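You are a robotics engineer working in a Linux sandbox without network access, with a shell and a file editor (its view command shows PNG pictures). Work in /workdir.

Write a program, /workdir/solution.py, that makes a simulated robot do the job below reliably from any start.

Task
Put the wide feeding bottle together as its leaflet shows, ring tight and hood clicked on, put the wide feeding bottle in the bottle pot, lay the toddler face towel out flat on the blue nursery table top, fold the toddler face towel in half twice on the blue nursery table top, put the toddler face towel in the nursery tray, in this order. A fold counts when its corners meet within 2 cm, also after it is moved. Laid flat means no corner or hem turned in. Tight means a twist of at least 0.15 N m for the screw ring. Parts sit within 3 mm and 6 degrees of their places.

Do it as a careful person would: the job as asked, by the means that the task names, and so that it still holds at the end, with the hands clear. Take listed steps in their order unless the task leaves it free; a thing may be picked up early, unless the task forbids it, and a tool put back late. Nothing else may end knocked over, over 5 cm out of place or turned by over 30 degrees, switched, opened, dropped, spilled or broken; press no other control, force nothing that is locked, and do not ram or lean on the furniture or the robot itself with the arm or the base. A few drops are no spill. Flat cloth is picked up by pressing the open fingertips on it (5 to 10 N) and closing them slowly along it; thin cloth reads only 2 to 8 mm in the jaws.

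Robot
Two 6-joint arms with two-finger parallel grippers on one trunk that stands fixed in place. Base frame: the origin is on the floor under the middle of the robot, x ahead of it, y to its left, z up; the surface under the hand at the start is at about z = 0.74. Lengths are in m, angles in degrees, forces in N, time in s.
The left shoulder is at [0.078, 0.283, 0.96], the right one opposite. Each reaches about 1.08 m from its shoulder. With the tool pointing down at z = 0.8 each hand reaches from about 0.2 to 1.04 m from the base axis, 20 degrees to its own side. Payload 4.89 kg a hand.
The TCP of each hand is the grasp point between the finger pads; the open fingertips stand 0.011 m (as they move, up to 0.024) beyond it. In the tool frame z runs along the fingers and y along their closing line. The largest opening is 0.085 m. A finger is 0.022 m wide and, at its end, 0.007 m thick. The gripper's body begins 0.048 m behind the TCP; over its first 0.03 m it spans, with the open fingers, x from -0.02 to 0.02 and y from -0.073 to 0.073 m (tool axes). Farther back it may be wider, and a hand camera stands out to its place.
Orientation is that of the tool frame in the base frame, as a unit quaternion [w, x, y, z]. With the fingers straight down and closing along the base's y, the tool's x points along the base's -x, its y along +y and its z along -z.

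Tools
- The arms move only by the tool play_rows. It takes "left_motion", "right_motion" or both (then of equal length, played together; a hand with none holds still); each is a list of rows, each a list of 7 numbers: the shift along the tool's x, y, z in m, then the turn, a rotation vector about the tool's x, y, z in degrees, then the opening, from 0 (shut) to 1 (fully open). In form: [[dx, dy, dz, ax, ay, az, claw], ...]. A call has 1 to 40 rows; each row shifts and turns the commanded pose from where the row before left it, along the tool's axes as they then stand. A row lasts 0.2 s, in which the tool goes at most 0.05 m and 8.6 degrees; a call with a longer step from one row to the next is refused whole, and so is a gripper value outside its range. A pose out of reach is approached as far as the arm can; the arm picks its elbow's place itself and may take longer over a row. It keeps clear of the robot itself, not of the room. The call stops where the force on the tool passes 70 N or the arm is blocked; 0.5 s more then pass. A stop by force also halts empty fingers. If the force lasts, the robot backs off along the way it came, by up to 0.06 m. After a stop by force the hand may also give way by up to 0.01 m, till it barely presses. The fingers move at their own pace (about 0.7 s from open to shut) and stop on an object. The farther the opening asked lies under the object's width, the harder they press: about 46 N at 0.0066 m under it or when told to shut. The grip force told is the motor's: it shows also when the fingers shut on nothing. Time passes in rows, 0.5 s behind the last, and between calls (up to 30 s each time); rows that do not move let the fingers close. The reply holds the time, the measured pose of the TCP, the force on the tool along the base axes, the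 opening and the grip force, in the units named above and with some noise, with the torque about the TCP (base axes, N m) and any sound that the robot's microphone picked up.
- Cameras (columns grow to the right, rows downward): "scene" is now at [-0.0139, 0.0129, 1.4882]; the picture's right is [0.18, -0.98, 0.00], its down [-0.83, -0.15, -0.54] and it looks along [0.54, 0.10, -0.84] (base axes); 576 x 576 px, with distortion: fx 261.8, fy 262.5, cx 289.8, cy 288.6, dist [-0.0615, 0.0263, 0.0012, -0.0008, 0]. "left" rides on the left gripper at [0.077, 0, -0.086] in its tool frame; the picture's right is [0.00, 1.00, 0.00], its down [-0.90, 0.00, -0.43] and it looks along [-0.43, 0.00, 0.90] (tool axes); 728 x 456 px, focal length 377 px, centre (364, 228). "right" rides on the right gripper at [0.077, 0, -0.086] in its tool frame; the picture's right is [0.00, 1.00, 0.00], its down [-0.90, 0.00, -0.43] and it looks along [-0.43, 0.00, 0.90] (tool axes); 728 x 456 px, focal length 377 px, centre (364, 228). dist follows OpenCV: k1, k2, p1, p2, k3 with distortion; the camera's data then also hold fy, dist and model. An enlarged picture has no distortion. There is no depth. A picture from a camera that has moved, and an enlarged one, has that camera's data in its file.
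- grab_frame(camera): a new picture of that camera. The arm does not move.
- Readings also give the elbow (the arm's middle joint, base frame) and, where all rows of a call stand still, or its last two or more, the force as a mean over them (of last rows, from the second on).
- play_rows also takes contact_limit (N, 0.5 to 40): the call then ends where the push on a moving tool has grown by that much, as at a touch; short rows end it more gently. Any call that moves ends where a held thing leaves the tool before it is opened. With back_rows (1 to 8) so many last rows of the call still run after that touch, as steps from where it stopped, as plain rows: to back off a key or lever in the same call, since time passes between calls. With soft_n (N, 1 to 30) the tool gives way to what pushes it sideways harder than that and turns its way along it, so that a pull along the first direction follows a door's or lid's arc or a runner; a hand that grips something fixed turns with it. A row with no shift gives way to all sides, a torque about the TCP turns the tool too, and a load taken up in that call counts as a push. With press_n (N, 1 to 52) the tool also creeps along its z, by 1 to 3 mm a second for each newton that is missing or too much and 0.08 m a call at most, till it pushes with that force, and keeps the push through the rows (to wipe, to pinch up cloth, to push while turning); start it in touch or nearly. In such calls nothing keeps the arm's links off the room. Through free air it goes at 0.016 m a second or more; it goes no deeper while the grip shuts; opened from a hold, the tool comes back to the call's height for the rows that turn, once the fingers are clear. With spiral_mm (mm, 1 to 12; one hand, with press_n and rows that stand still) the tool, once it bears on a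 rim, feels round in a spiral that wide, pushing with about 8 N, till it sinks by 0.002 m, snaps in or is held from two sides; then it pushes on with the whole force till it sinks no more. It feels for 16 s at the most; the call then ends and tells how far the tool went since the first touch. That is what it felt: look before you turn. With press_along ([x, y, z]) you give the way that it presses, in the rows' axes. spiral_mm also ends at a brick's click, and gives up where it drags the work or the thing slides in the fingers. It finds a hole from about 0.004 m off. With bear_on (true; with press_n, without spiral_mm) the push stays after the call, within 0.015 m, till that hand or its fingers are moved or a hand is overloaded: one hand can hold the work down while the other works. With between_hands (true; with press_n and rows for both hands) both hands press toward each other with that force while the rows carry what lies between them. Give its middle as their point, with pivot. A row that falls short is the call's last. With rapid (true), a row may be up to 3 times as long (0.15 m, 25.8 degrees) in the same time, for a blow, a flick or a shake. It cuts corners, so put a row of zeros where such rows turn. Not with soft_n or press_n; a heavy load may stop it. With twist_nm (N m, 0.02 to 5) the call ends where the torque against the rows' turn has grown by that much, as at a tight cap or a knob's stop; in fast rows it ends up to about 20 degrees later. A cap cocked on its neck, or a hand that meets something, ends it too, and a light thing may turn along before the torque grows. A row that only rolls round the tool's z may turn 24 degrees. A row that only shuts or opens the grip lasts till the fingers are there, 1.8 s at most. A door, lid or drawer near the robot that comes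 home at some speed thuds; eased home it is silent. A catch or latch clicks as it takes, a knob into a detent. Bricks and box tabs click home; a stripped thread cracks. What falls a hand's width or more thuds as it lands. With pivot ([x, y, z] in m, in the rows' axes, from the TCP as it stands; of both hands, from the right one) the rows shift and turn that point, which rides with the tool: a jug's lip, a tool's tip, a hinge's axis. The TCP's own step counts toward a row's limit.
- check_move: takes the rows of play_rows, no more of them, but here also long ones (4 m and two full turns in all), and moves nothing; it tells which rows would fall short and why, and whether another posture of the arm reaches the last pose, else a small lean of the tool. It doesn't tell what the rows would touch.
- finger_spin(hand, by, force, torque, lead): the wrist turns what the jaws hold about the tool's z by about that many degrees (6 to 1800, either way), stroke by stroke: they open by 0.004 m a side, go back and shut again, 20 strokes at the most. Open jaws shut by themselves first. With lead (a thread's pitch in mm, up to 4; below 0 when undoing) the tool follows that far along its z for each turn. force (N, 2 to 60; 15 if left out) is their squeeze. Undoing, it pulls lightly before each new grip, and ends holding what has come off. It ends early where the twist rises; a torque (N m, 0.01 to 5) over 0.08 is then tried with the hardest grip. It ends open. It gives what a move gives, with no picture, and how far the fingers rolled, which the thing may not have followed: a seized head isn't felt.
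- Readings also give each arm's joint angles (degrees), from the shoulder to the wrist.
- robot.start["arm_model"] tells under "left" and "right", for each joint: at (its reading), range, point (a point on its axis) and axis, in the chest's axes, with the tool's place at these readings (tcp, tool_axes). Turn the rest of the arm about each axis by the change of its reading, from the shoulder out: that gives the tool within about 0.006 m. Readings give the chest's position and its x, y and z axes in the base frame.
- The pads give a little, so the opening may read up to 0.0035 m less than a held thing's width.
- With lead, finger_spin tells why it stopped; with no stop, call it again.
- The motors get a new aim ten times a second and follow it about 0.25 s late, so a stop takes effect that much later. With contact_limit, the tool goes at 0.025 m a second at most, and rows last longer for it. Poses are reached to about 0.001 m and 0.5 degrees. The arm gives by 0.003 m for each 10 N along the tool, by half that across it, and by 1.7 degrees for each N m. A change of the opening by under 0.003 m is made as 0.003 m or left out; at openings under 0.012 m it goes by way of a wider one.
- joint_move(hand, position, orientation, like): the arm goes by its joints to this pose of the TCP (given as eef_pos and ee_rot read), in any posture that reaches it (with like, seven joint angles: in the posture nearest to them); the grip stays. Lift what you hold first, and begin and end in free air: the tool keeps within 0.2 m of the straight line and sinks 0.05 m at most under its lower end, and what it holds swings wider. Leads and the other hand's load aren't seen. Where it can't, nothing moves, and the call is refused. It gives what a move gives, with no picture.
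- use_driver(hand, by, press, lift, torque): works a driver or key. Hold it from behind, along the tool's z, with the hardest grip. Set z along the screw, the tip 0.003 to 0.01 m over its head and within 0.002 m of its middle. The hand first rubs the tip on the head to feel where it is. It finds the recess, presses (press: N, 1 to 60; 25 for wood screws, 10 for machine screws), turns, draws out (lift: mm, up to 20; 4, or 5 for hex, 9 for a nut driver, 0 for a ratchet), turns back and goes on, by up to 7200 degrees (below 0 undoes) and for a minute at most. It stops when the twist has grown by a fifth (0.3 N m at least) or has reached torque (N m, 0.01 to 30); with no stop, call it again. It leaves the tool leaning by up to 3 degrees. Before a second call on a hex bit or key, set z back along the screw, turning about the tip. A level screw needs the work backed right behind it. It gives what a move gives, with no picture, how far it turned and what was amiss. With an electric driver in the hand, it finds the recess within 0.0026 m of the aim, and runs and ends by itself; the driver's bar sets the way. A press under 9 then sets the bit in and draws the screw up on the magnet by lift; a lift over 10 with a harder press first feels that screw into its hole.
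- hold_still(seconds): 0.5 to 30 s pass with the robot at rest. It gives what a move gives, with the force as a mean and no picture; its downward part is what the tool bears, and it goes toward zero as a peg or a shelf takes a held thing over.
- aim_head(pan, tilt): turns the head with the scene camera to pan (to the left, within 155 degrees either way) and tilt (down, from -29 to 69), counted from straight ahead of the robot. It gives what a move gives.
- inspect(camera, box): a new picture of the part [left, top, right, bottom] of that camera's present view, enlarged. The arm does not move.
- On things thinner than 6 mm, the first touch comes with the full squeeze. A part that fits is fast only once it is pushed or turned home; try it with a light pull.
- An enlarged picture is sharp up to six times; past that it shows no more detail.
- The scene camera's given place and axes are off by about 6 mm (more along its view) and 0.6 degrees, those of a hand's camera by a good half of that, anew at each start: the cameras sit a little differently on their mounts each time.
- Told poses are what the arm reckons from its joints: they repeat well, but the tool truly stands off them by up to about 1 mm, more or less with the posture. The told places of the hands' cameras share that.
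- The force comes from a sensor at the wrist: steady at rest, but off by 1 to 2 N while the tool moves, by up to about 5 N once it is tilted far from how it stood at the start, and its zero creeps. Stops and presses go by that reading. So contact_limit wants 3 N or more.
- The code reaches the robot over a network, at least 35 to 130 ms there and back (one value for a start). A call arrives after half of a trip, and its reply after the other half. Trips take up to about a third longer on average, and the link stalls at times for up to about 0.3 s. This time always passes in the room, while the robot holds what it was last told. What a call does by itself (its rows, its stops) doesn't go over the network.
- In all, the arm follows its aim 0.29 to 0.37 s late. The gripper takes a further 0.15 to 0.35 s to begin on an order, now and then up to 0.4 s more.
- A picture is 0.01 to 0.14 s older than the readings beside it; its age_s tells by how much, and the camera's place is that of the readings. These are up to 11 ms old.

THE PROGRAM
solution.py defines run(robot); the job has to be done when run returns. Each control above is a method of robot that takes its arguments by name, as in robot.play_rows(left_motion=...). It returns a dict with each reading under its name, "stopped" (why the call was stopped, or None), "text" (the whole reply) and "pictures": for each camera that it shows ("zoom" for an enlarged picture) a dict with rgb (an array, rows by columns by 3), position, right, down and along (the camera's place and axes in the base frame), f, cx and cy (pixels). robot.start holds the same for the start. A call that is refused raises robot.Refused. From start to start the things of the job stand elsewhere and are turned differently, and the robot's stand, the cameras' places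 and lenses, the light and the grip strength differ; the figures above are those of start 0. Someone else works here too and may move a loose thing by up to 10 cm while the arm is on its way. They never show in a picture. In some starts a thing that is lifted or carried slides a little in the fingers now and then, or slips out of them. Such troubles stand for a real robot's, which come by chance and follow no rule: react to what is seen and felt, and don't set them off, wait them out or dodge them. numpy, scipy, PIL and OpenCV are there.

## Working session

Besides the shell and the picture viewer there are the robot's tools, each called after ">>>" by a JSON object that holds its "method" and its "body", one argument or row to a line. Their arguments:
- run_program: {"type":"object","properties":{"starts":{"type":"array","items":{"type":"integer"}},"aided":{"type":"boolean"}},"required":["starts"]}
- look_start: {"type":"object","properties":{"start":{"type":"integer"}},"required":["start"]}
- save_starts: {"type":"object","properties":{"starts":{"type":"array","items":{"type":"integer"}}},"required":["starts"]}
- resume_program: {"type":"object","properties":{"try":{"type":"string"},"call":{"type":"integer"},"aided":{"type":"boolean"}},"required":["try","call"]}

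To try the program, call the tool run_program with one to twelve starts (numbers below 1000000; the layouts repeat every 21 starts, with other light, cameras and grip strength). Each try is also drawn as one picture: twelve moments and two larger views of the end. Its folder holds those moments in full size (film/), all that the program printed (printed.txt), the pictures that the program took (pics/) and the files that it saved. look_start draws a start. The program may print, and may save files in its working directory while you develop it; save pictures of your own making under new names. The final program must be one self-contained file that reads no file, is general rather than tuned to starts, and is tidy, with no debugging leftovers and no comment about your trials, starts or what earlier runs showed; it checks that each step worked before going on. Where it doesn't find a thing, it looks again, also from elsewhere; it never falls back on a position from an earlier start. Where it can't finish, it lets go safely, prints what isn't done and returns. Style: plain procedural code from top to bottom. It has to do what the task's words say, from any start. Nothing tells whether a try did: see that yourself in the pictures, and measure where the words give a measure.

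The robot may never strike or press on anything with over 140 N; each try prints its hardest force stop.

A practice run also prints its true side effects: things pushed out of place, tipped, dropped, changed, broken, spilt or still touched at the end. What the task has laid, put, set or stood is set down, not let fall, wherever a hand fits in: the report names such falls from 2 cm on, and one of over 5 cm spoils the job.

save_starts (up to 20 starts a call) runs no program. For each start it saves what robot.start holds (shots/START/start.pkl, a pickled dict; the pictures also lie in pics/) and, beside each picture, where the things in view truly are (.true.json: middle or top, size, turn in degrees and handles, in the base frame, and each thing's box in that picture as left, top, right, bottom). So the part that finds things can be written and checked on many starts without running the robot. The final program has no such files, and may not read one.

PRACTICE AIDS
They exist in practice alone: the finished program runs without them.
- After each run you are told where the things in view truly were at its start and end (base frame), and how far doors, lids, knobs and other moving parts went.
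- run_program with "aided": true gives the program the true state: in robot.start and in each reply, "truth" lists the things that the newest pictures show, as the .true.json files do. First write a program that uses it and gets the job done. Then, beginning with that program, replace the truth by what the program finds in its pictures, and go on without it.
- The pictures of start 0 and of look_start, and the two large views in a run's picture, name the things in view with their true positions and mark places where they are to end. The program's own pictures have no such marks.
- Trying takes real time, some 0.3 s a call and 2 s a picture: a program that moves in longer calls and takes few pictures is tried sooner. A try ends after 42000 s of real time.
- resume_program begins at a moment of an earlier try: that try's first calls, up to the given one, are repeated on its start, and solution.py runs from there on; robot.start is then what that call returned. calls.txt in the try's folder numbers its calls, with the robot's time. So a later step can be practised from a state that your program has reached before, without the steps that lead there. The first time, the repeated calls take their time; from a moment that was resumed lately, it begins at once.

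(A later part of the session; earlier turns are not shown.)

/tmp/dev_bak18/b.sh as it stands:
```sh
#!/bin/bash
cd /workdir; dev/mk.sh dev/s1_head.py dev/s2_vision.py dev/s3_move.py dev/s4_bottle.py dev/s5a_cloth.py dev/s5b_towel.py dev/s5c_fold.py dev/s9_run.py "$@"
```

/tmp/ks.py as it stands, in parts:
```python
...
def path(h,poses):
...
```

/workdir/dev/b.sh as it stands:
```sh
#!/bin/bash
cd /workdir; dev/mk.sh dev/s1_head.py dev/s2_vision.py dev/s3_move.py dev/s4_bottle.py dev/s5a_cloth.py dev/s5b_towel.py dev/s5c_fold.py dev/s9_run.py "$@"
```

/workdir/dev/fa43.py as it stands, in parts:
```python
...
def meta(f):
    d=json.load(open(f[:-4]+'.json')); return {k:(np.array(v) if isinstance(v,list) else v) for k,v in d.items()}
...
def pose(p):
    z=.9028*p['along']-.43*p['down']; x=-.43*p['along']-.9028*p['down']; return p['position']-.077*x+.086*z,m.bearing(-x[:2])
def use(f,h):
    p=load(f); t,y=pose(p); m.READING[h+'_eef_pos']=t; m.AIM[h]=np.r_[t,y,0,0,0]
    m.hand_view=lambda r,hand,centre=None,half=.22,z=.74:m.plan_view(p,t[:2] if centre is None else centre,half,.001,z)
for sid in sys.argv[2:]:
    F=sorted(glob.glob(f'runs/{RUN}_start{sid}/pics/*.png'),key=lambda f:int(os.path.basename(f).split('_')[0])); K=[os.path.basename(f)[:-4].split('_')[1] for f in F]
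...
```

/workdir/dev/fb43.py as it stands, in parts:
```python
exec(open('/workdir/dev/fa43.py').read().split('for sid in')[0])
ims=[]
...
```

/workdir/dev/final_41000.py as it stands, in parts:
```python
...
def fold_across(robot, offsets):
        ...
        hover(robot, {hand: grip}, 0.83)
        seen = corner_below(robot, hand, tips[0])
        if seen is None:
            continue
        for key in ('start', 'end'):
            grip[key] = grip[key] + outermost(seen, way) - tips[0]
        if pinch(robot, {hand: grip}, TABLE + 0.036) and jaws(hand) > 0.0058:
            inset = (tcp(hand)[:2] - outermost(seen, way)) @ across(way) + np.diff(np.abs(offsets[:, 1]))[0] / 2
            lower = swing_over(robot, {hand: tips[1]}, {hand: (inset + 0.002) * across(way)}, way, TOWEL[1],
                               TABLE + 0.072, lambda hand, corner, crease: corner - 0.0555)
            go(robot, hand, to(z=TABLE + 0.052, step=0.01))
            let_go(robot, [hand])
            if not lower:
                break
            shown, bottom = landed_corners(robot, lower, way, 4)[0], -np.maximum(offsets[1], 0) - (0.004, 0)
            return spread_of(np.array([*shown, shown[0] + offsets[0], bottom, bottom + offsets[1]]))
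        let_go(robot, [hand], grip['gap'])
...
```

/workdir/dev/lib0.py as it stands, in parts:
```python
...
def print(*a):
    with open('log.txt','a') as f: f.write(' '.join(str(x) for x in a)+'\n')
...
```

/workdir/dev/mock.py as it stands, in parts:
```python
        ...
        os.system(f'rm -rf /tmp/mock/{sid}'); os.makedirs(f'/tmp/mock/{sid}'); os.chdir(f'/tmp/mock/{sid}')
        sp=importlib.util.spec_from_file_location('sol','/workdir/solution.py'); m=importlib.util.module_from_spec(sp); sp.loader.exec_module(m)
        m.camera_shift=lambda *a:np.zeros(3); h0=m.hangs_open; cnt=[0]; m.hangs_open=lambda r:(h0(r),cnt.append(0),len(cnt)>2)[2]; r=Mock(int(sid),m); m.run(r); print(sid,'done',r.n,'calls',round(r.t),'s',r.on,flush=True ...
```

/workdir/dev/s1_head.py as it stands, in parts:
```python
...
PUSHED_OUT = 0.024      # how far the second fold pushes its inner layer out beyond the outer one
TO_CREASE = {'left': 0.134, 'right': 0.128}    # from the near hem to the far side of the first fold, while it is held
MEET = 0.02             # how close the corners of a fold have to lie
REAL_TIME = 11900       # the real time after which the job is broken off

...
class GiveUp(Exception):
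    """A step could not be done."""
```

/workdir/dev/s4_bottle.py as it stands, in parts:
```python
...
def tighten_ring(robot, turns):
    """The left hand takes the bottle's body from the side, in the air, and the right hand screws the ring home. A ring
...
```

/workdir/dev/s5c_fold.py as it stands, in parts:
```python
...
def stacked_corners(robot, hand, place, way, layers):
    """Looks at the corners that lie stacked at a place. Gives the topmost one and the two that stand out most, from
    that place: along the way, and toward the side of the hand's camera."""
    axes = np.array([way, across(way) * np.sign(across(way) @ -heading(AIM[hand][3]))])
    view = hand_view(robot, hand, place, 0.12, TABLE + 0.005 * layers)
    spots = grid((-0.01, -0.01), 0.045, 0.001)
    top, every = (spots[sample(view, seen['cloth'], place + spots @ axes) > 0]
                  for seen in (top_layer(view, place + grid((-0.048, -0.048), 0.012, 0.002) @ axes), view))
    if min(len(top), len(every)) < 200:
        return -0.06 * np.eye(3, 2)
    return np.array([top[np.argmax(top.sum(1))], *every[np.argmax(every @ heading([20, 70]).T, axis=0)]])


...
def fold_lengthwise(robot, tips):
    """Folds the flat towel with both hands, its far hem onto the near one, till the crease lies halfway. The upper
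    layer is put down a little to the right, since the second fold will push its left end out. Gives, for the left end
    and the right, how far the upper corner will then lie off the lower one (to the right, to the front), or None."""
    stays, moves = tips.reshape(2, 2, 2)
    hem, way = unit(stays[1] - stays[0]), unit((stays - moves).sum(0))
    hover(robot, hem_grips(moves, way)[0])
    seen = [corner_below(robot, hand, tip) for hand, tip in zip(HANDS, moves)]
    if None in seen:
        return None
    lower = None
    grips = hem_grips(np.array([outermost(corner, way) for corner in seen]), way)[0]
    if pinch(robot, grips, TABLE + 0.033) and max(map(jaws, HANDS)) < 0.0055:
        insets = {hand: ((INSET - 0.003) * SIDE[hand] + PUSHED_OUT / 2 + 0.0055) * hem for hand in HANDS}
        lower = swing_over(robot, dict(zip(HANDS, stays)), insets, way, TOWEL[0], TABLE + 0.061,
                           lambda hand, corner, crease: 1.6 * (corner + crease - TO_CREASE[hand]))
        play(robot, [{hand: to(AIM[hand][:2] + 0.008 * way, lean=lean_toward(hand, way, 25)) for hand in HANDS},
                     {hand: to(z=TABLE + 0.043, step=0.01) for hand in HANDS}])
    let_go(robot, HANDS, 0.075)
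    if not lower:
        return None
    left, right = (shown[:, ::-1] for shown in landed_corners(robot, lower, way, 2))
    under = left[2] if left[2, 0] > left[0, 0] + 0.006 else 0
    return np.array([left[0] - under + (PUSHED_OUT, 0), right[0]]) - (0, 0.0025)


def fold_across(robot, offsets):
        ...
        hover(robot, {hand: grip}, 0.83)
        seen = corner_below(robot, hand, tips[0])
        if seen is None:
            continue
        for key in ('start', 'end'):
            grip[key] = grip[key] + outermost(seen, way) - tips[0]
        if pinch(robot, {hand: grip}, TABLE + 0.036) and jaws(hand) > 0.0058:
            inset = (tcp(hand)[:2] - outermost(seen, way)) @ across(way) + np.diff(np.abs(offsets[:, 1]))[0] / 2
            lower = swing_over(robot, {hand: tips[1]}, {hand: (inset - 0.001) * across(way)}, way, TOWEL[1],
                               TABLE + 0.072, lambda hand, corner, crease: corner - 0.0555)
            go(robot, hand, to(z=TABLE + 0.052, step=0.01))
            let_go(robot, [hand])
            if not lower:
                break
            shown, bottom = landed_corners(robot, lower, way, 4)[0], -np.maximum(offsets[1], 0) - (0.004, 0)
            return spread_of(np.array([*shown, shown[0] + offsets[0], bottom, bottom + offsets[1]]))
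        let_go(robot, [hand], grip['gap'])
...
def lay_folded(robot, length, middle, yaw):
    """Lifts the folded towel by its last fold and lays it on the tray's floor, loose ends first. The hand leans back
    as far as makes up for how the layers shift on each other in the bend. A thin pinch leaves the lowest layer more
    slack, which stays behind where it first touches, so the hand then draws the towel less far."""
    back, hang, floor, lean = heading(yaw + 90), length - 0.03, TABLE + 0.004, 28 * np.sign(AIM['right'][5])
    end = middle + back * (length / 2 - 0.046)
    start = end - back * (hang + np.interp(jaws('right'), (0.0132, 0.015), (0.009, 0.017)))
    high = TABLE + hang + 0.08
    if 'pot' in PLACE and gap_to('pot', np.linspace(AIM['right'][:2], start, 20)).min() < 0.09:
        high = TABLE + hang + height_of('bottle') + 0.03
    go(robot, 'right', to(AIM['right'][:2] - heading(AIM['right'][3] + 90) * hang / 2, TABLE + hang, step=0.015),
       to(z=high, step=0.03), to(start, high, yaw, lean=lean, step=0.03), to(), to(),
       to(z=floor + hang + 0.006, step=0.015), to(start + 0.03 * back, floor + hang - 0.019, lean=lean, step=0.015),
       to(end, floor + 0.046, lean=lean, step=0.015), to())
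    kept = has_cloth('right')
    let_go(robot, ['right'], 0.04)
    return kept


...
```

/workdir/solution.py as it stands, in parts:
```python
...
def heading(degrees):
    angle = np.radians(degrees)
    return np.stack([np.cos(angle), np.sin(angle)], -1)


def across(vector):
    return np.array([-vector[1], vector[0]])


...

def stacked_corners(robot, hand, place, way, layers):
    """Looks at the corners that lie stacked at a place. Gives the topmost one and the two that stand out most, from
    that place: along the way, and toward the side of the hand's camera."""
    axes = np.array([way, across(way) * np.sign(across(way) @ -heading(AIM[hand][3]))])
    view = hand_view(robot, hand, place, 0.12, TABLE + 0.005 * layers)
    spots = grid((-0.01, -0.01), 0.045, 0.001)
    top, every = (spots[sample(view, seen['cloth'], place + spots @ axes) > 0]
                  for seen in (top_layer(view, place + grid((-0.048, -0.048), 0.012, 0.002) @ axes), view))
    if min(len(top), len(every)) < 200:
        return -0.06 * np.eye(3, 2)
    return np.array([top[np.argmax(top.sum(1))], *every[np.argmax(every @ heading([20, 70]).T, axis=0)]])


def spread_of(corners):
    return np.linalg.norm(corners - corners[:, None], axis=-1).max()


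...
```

```bash
cd /workdir && sed -i 's/^REAL_TIME = 11900/REAL_TIME = 40500/' dev/s1_head.py && dev/b.sh && cmp solution.py dev/final_40500.py && echo restored
cat > /tmp/e46.py <<'E'
import sys; sys.argv=['','046']
exec(open('/workdir/dev/fa43.py').read().split('for sid in')[0])
T={147:[[508,-287],[515,-290],[514,-286],[510,-270]],148:[[640,-358],[628,-344],[637,-360],[643,-365]],150:[[493,-320],[515,-323],[500,-318],[508,-335]],152:[[586,-352],[579,-353],[584,-352],[576,-337]],154:[[682,-425],[698,-436],[676,-415],[675,-426]],157:[[605,-474],[598,-455],[599,-470],[613,-471]],161:[[607,-337],[598,-323],[615,-338],[614,-335]],163:[[552,-432],[550,-416],[555,-428],[557,-407]],127:[[654,-363],[645,-347],[639,-359],[641,-365]],128:[[640,-401],[655,-398],[647,-391],[650,-411]]}
src=open('/workdir/solution.py').read(); fn=src[src.index('def stacked_corners'):src.index('def spread_of')]
for sid,c in T.items():
    c=np.array(c)/1000; F=sorted(glob.glob(f'runs/04[36]_start{sid}/pics/*_right.png'),key=lambda f:int(os.path.basename(f).split('_')[0]))
    f=[f for f in F[-4:] if np.linalg.norm(pose(meta(f))[0][:2]-c.mean(0))<.06][0]; use(f,'right'); t,y=pose(meta(f)); out=[]
    for a in (20,14,10,6):
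        exec(fn.replace('[20, 70]',f'[{a}, 70]'),m.__dict__); s=m.stacked_corners(None,'right',t[:2]-.03*m.heading(y),m.heading(y-90),5); g=np.round((s[1]-s[0])*1000).astype(int).tolist(); s[1:]-=(.001,.0045)
        out.append(f"{a}: {1000*m.spread_of(np.array([*s,(s[1,0],s[2,1]-.006)])):.1f} {g}")
    print(sid,'true %.1f'%(1000*m.spread_of(c)),' | '.join(out),flush=True)
E
timeout 90 python3 /tmp/e46.py; tail -25 runs/046_start155/calls.txt | tr '\n' ';'; sed -n '/^def start_ring/,/^def mount_hood/p' solution.py
```

```text
restored
147 true 20.6 20: 18.6 [18, 3] | 14: 20.8 [20, -4] | 10: 20.8 [20, -4] | 6: 20.8 [20, -4]
148 true 25.8 20: 28.8 [27, -8] | 14: 28.8 [27, -8] | 10: 28.8 [27, -8] | 6: 33.3 [28, -15]
150 true 22.2 20: 20.4 [20, -3] | 14: 20.4 [20, -3] | 10: 20.4 [20, -3] | 6: 27.2 [21, -12]
152 true 18.0 20: 18.3 [16, 0] | 14: 18.3 [16, 0] | 10: 18.3 [16, 0] | 6: 19.1 [17, -6]
154 true 30.4 20: 13.8 [10, -1] | 14: 13.8 [10, -1] | 10: 14.5 [11, -6] | 6: 28.2 [13, -21]
157 true 21.9 20: 25.1 [25, -3] | 14: 25.1 [25, -3] | 10: 25.1 [25, -3] | 6: 28.4 [26, -9]
161 true 22.7 20: 22.3 [17, -10] | 14: 22.3 [17, -10] | 10: 22.3 [17, -10] | 6: 22.3 [17, -10]
163 true 25.5 20: 26.4 [26, -4] | 14: 26.4 [26, -4] | 10: 26.4 [26, -4] | 6: 26.4 [26, -4]
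127 true 18.4 20: 17.3 [17, 11] | 14: 17.3 [17, 11] | 10: 17.3 [17, 11] | 6: 23.9 [20, -10]
128 true 20.2 20: 21.0 [21, -2] | 14: 23.5 [22, -6] | 10: 23.5 [22, -6] | 6: 23.5 [22, -6]
81 149.3 s play_rows;82 149.4 s grab_frame;83 151.4 s play_rows;84 154.8 s play_rows;85 154.9 s grab_frame;86 157.1 s play_rows;87 161.4 s play_rows;88 164.9 s play_rows;89 165.1 s grab_frame;90 168.6 s play_rows;91 170.2 s play_rows;92 174.8 s play_rows;93 177.6 s play_rows;94 177.7 s grab_frame;95 179.6 s play_rows;96 179.7 s grab_frame;97 183.0 s play_rows;98 185.8 s play_rows;99 189.3 s play_rows;100 192.2 s play_rows;101 194.7 s play_rows;102 199.1 s play_rows;103 201.9 s play_rows;104 203.9 s play_rows;105 206.2 s play_rows;def start_ring(robot):
    """Puts the ring over the teat and turns it onto the thread until it lifts the bottle. Gives how far it turned."""
    for _ in range(4):
        target = bring_over_bottle(robot, 'ring')
        if target is None:
            continue
        for _ in range(3):
            if not lower_to_seat(robot, 'ring', target, 0.02, 0.003):
                break
            go(robot, 'right', to(yaw=max(SCENE['yaw'] - 200, -130), turn=20), press_n=8)
            foot = tcp('right')[2]
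            before = find_near(hand_view(robot, 'right'), 'sleeve', SCENE['axis'], 0.006, 0.011)[1]
            go(robot, 'right', to(z=foot + 0.02, step=0.007), to())
            after = find_near(hand_view(robot, 'right'), 'sleeve', SCENE['axis'], 0.012, 0.031)[1]
            if holds('right') and np.linalg.norm(after - before) < 0.004:
                note_fastened('ring', foot)
                return SCENE['yaw'] - AIM['right'][3]
            go(robot, 'right', to(yaw=SCENE['yaw'], turn=23))
        take_back(robot, 'ring')
    raise GiveUp('the ring did not take the thread')


def turn_ring(robot, degrees):
    """Screws the ring on by that much, or off if below 0, stroke by stroke. Gives how far it went before it stuck."""
    done = 0.0
    while abs(degrees - done) > 1:
        stroke = np.clip(degrees - done, -330, 280)
        first = 150 if stroke > 0 else 190 + stroke
        go(robot, 'right', to(gap=0.062), to(yaw=first, turn=23), to(), to(gap=0))
        end = to(z=AIM['right'][2] - PITCH * stroke / 360, yaw=first - stroke, turn=12 if stroke > 0 else 20)
        stuck = go(robot, 'right', end, **{'twist_nm': 0.25} if stroke > 0 else {})
        done += first - AIM['right'][3]
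        if stuck:
            break
    return done


def reseat_ring(robot, turns):
    """Unscrews a ring that has jammed, stirs the teat and the vent to the middle with it and starts it anew."""
    turn_ring(robot, -turns - 50)
    xy, z = AIM['right'][:2], AIM['right'][2]
    stirring = [to(xy + 0.003 * heading(angle)) for angle in range(0, 721, 45)]
    go(robot, 'right', to(z=z + 0.0025), to(), *stirring, to(xy), to(z=z - 0.0015), to())
    go(robot, 'right', to(), to(yaw=AIM['right'][3] - 90, turn=15), press_n=4)
    return 90


def tighten_ring(robot, turns):
    """The left hand takes the bottle's body from the side, in the air, and the right hand screws the ring home. A ring
    that sticks long before the end of its thread has jammed on a vent that lies askew."""
    body, yaw, tilt = MEETING, -75, -80
    along = tool_axes([0, 0, 0, yaw, tilt, 0])[:, 2]
    near, far = body - 0.07 * along, body - 0.15 * along + [0, 0, 0.04]
    for _ in range(3):
        if not HELD:
            fetch(robot, 'bottle')
        top = body[2] + HELD['right'][1] - 0.062
        go(robot, 'right', to(z=top, step=0.035), to(body, step=0.04))
        if holds('right'):
            break
        lose(robot, 'right')
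    else:
        raise GiveUp('the bottle keeps slipping out of the hand')
    go(robot, 'left', to(far, far[2], yaw, FULLY_OPEN, tilt, step=0.08, turn=18), to(), rapid=True)
    go(robot, 'left', to(near, near[2], tilt=tilt), to(body, body[2], tilt=tilt, step=0.02), to(), to(gap=0))
    gripped, tight = 0.044 < jaws('left') < 0.06, False
    for attempt in range(6 * gripped):
        if attempt:
            turns = reseat_ring(robot, turns if turns < 1.4 * THREAD else 0)
        turns += turn_ring(robot, 1.5 * THREAD - turns)
        tight = 0.8 * THREAD < turns < 1.4 * THREAD and holds('right')
        if tight:
            break
    hold = tcp('right')[2] - body[2] + 0.062
    HELD['right'] = ('bottle', hold)
    go(robot, 'left', to(gap=FULLY_OPEN), to(near, near[2], tilt=tilt, step=0.025), to(far, far[2], tilt=tilt))
    park(robot, ['left'])
    go(robot, 'right', to(SCENE['axis'], yaw=0), to(z=TABLE + hold + SLIDE, step=0.04))
    go(robot, 'right', to(z=TABLE + hold - 0.015, step=0.004), contact_limit=4)
    SCENE['axis'] = tcp('right')[:2]
    PLACE['bottle'] = np.r_[SCENE['axis'], 0]
    release(robot, 'right', 0.07)
    if not tight:
        raise GiveUp('the ring did not come tight')
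    PARTS['ring']['seat'] -= PITCH * THREAD / 360
    if not seen_on_bottle(robot, 'ring'):
        del PLACE['bottle']
        centre_bottle(robot)


def mount_hood(robot):
```

View /workdir/runs/046_start155/film.png

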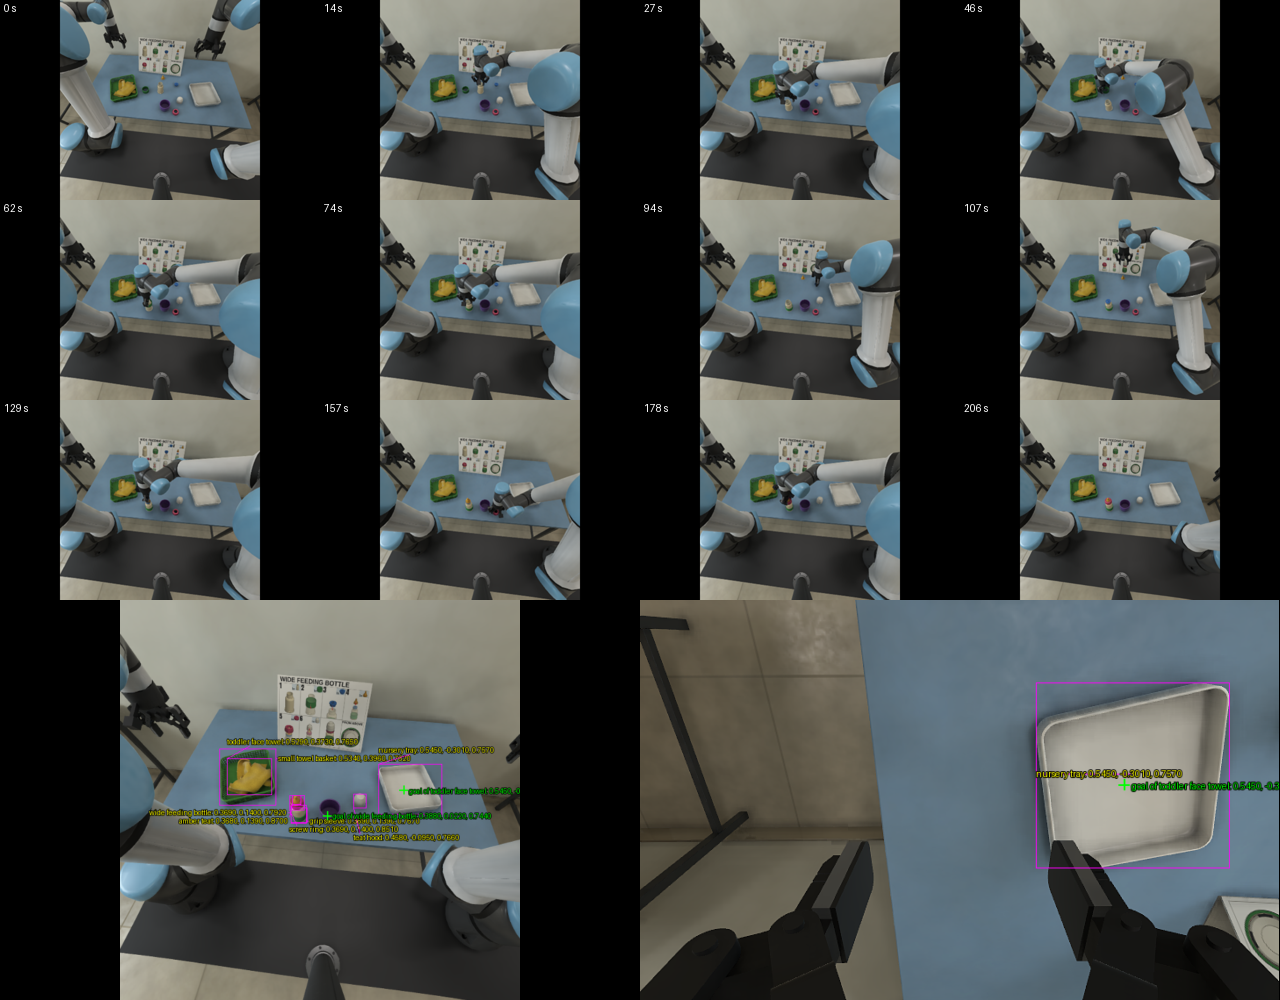

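View /workdir/runs/046_start152/film.png

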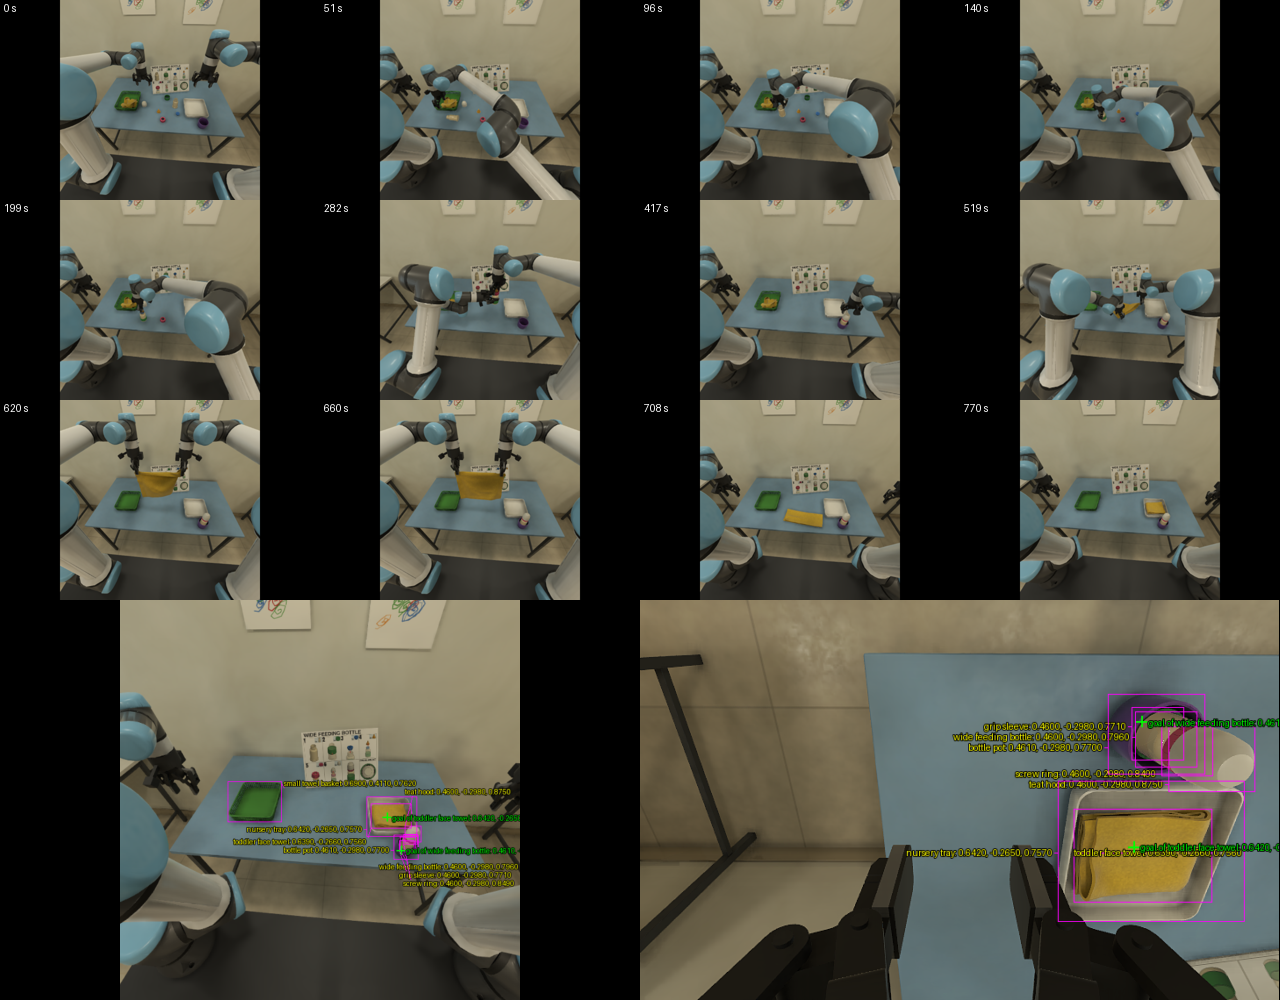

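```bash
cd /workdir && python3 - <<'E'
def sub(p,*pairs):
    s=open(p).read()
    for a,b in pairs:
        assert s.count(a)==1,(p,a,s.count(a)); s=s.replace(a,b)
    open(p,'w').write(s)
sub('dev/s5c_fold.py',("TABLE + 0.004, 28 * np.sign","TABLE + 0.004, 25 * np.sign"),("(inset - 0.001) * across(way)","(inset + 0.002) * across(way)"),
 ("PUSHED_OUT / 2 + 0.0055) * hem","PUSHED_OUT / 2 + 0.007) * hem"),("heading([20, 70])","heading([14, 70])"))
sub('dev/s1_head.py',("{'left': 0.134, 'right': 0.128}    #","{'left': 0.133, 'right': 0.128}    #"))
sub('dev/s4_bottle.py',("def tighten_ring(robot, turns):","def tighten_ring(robot, turns, tries=3):"),
 ("""    that sticks long before the end of its thread has jammed on a vent that lies askew.\"\"\"""",
  """    that sticks long before the end of its thread has jammed on a vent that lies askew. If the left hand misses the
    body, the bottle is set down and taken anew.\"\"\""""),
 ("""    if not tight:
        raise GiveUp('the ring did not come tight')
""","""    if not gripped and tries > 1:
        tighten_ring(robot, turns, tries - 1)
        return
    if not tight:
        raise GiveUp('the ring did not come tight')
"""))
E
dev/b.sh; diff dev/final_40500.py solution.py; sed -n '/^def release/,/^def /p;/^def note_fastened/,/^def /p;/^def fetch/,/^def /p' solution.py
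sed "s/^REAL_TIME = 40500/REAL_TIME = 2000/" solution.py > /tmp/sol_2000.py
sed "s/^REAL_TIME = 40500/REAL_TIME = 2001/; s/gripped, tight = 0.044 < jaws('left') < 0.06, False/gripped, tight = tries < 3 and 0.044 < jaws('left') < 0.06, False/" solution.py > /tmp/sol_2001.py
(timeout 100 python3 /tmp/mock_20003.py 3 2>&1 | tail -4 > /tmp/a.txt & timeout 100 python3 /tmp/mock_2001.py 7 2>&1 | tail -8 > /tmp/b.txt; wait); cat /tmp/a.txt /tmp/b.txt
python3 - <<'E'
from PIL import Image, ImageDraw
for n,S in (('fa',(147,148,150,154,157)),('fb',(159,161,163,165,167))):
    W=Image.new('RGB',(12*150,5*130))
    for r,s in enumerate(S):
        f=Image.open(f'/workdir/runs/046_start{s}/film.png').convert('RGB'); k=f.width/1280
        for i in range(12):
            x,y=(i%4)*320+60,(i//4)*200; W.paste(f.crop([int(v*k) for v in (x+25,y+30,x+175,y+160)]).resize((150,130)),(i*150,r*130))
        ImageDraw.Draw(W).text((2,r*130+2),str(s),fill='red')
    W.save(f'/tmp/{n}.png')
E
```

```text
67c67
< TO_CREASE = {'left': 0.134, 'right': 0.128}    # from the near hem to the far side of the first fold, while it is held
---
> TO_CREASE = {'left': 0.133, 'right': 0.128}    # from the near hem to the far side of the first fold, while it is held
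1006c1006
< def tighten_ring(robot, turns):
---
> def tighten_ring(robot, turns, tries=3):
1008c1008,1009
<     that sticks long before the end of its thread has jammed on a vent that lies askew."""
---
>     that sticks long before the end of its thread has jammed on a vent that lies askew. If the left hand misses the
>     body, the bottle is set down and taken anew."""
1040a1042,1044
>     if not gripped and tries > 1:
>         tighten_ring(robot, turns, tries - 1)
>         return
1707c1711
<     return np.array([top[np.argmax(top.sum(1))], *every[np.argmax(every @ heading([20, 70]).T, axis=0)]])
---
>     return np.array([top[np.argmax(top.sum(1))], *every[np.argmax(every @ heading([14, 70]).T, axis=0)]])
1749c1753
<         insets = {hand: ((INSET - 0.003) * SIDE[hand] + PUSHED_OUT / 2 + 0.0055) * hem for hand in HANDS}
---
>         insets = {hand: ((INSET - 0.003) * SIDE[hand] + PUSHED_OUT / 2 + 0.007) * hem for hand in HANDS}
1782c1786
<             lower = swing_over(robot, {hand: tips[1]}, {hand: (inset - 0.001) * across(way)}, way, TOWEL[1],
---
>             lower = swing_over(robot, {hand: tips[1]}, {hand: (inset + 0.002) * across(way)}, way, TOWEL[1],
1798c1802
<     back, hang, floor, lean = heading(yaw + 90), length - 0.03, TABLE + 0.004, 28 * np.sign(AIM['right'][5])
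---
>     back, hang, floor, lean = heading(yaw + 90), length - 0.03, TABLE + 0.004, 25 * np.sign(AIM['right'][5])
def release(robot, hand, gap):
    HELD.pop(hand, None)
    go(robot, hand, to(gap=gap), to(z=AIM[hand][2] + 0.03, step=0.015), to(z=max(TRAVEL, AIM[hand][2] + 0.03)))


def carry(robot, hand, xy, yaw, over):
def fetch(robot, name):
    """Takes a part centred in the right hand, first moving it to where that can be done. Gives its place."""
    for _ in range(4):
        hand, place = close_on(robot, name, True)
        if place is not None:
            return place
        set_down(robot, hand)
    raise GiveUp(f'there is no room to centre the {name}')


def centre_bottle(robot):
def note_fastened(name, z):
    """The part that the right hand holds at the height z has become fast on the bottle, and is its handle now."""
    note_mounted(name)
    PARTS['bottle'] = dict(PARTS[name], hold=PARTS[name]['seat'] + PARTS[name]['hold'] - 0.004)
    HELD['right'] = ('bottle', z - TABLE)
    del PLACE['bottle']


def take_back(robot, name):
The corners lie 3.4 cm apart after the second fold.
The corners lie 1.5 cm apart in the tray.
Not done well: the corners of the folded towel lie 3.4 cm apart.
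3 done 181 calls 414 s ['sleeve', 'vent', 'teat', 'ring', 'hood']
The corners lie 2.6 cm apart after the first fold.
The corners lie 3.3 cm apart after the second fold.
The corners lie 1.4 cm apart in the tray.
Not done well: the corners of the folded towel lie 3.3 cm apart.
7 done 212 calls 487 s ['sleeve', 'vent', 'teat', 'ring', 'hood']
```

View /tmp/fa.png

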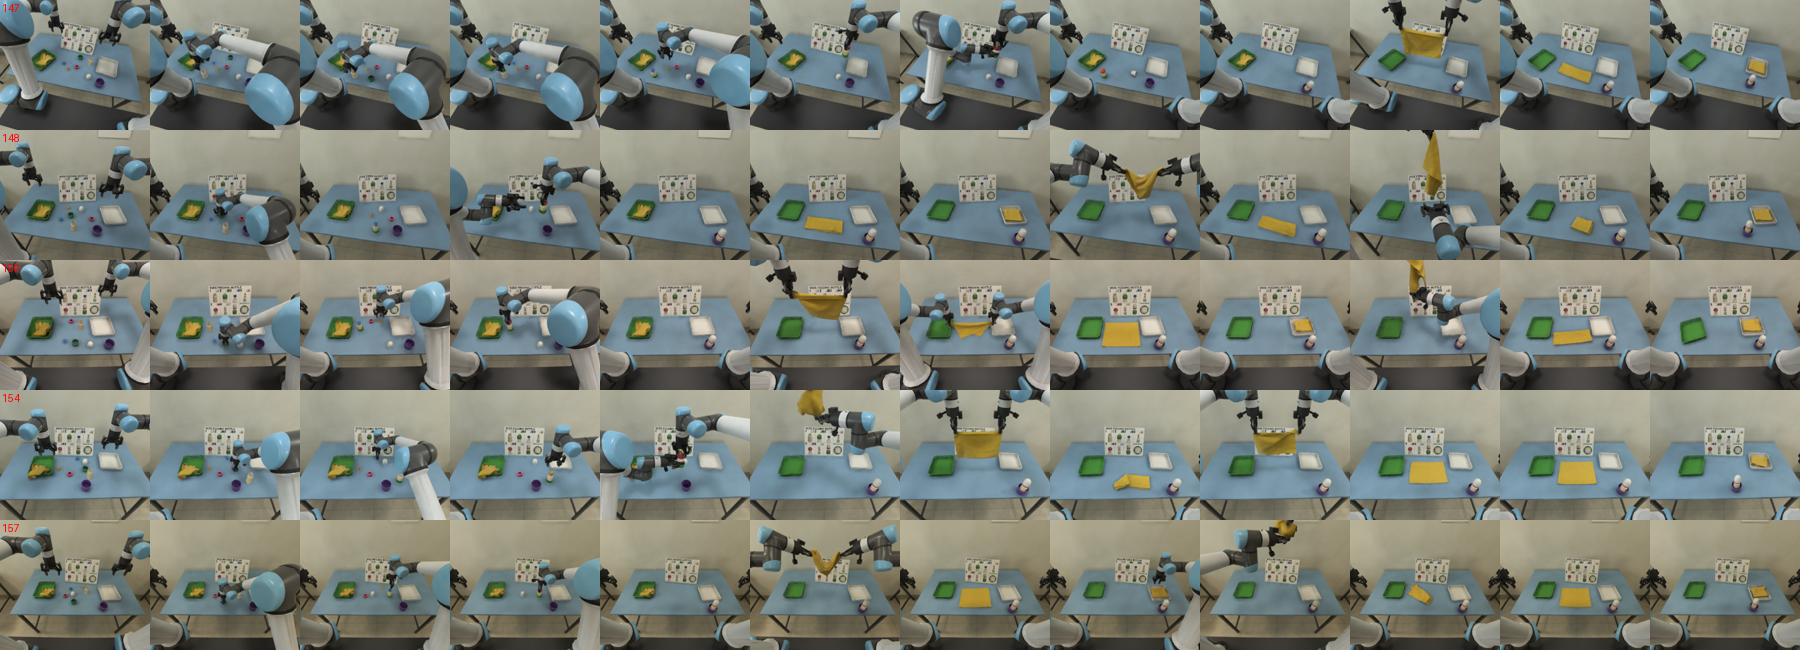

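View /tmp/fb.png

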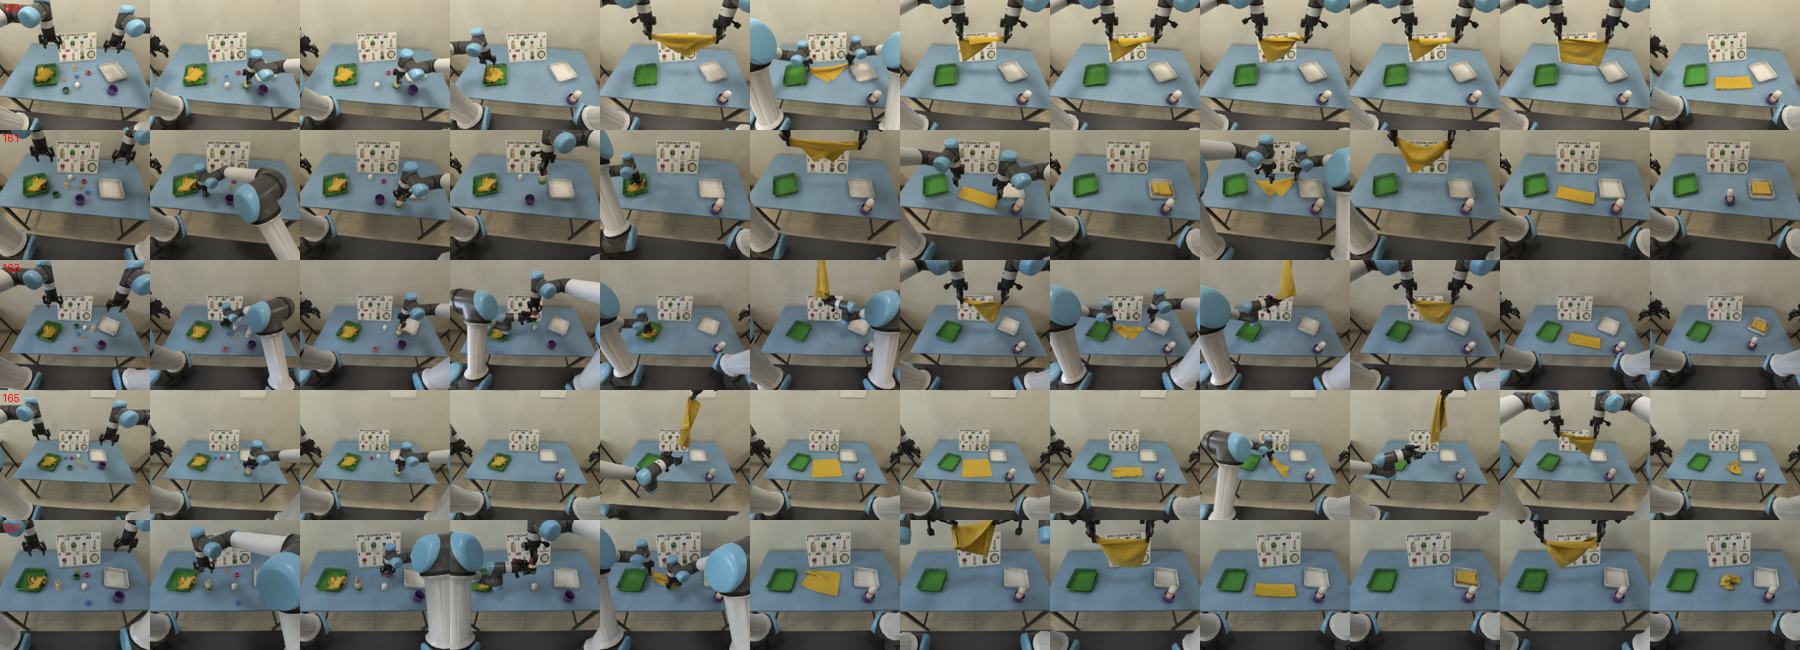

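```bash
cd /workdir && python3 -c "import ast;ast.parse(open('/workdir/solution.py').read());print('parses')" && grep -n '^REAL_TIME' solution.py; echo "long lines: $(awk 'length>120' solution.py | wc -l)"; wc -l solution.py; echo '--- file access / aids / leftovers'; grep -nE 'open\(|pickle|truth|imwrite|\.save\(|np\.load|TODO|debug' solution.py; echo '--- imports'; grep -nE '^(import|from) ' solution.py; grep -n '^def run' solution.py
```

```text
parses
69:REAL_TIME = 40500       # the real time after which the job is broken off
long lines: 0
1920 solution.py
--- file access / aids / leftovers
1575:def hangs_open(robot):
1597:        if (upper != first or taut > TOWEL[1] - 0.06) and taut < TOWEL[1] + 0.005 and hangs_open(robot):
--- imports
2:import time
3:from itertools import cycle, product
5:import cv2
6:import numpy as np
7:from scipy.ndimage import gaussian_filter1d, minimum_filter1d
8:from scipy.spatial.transform import Rotation
1900:def run(robot):
```

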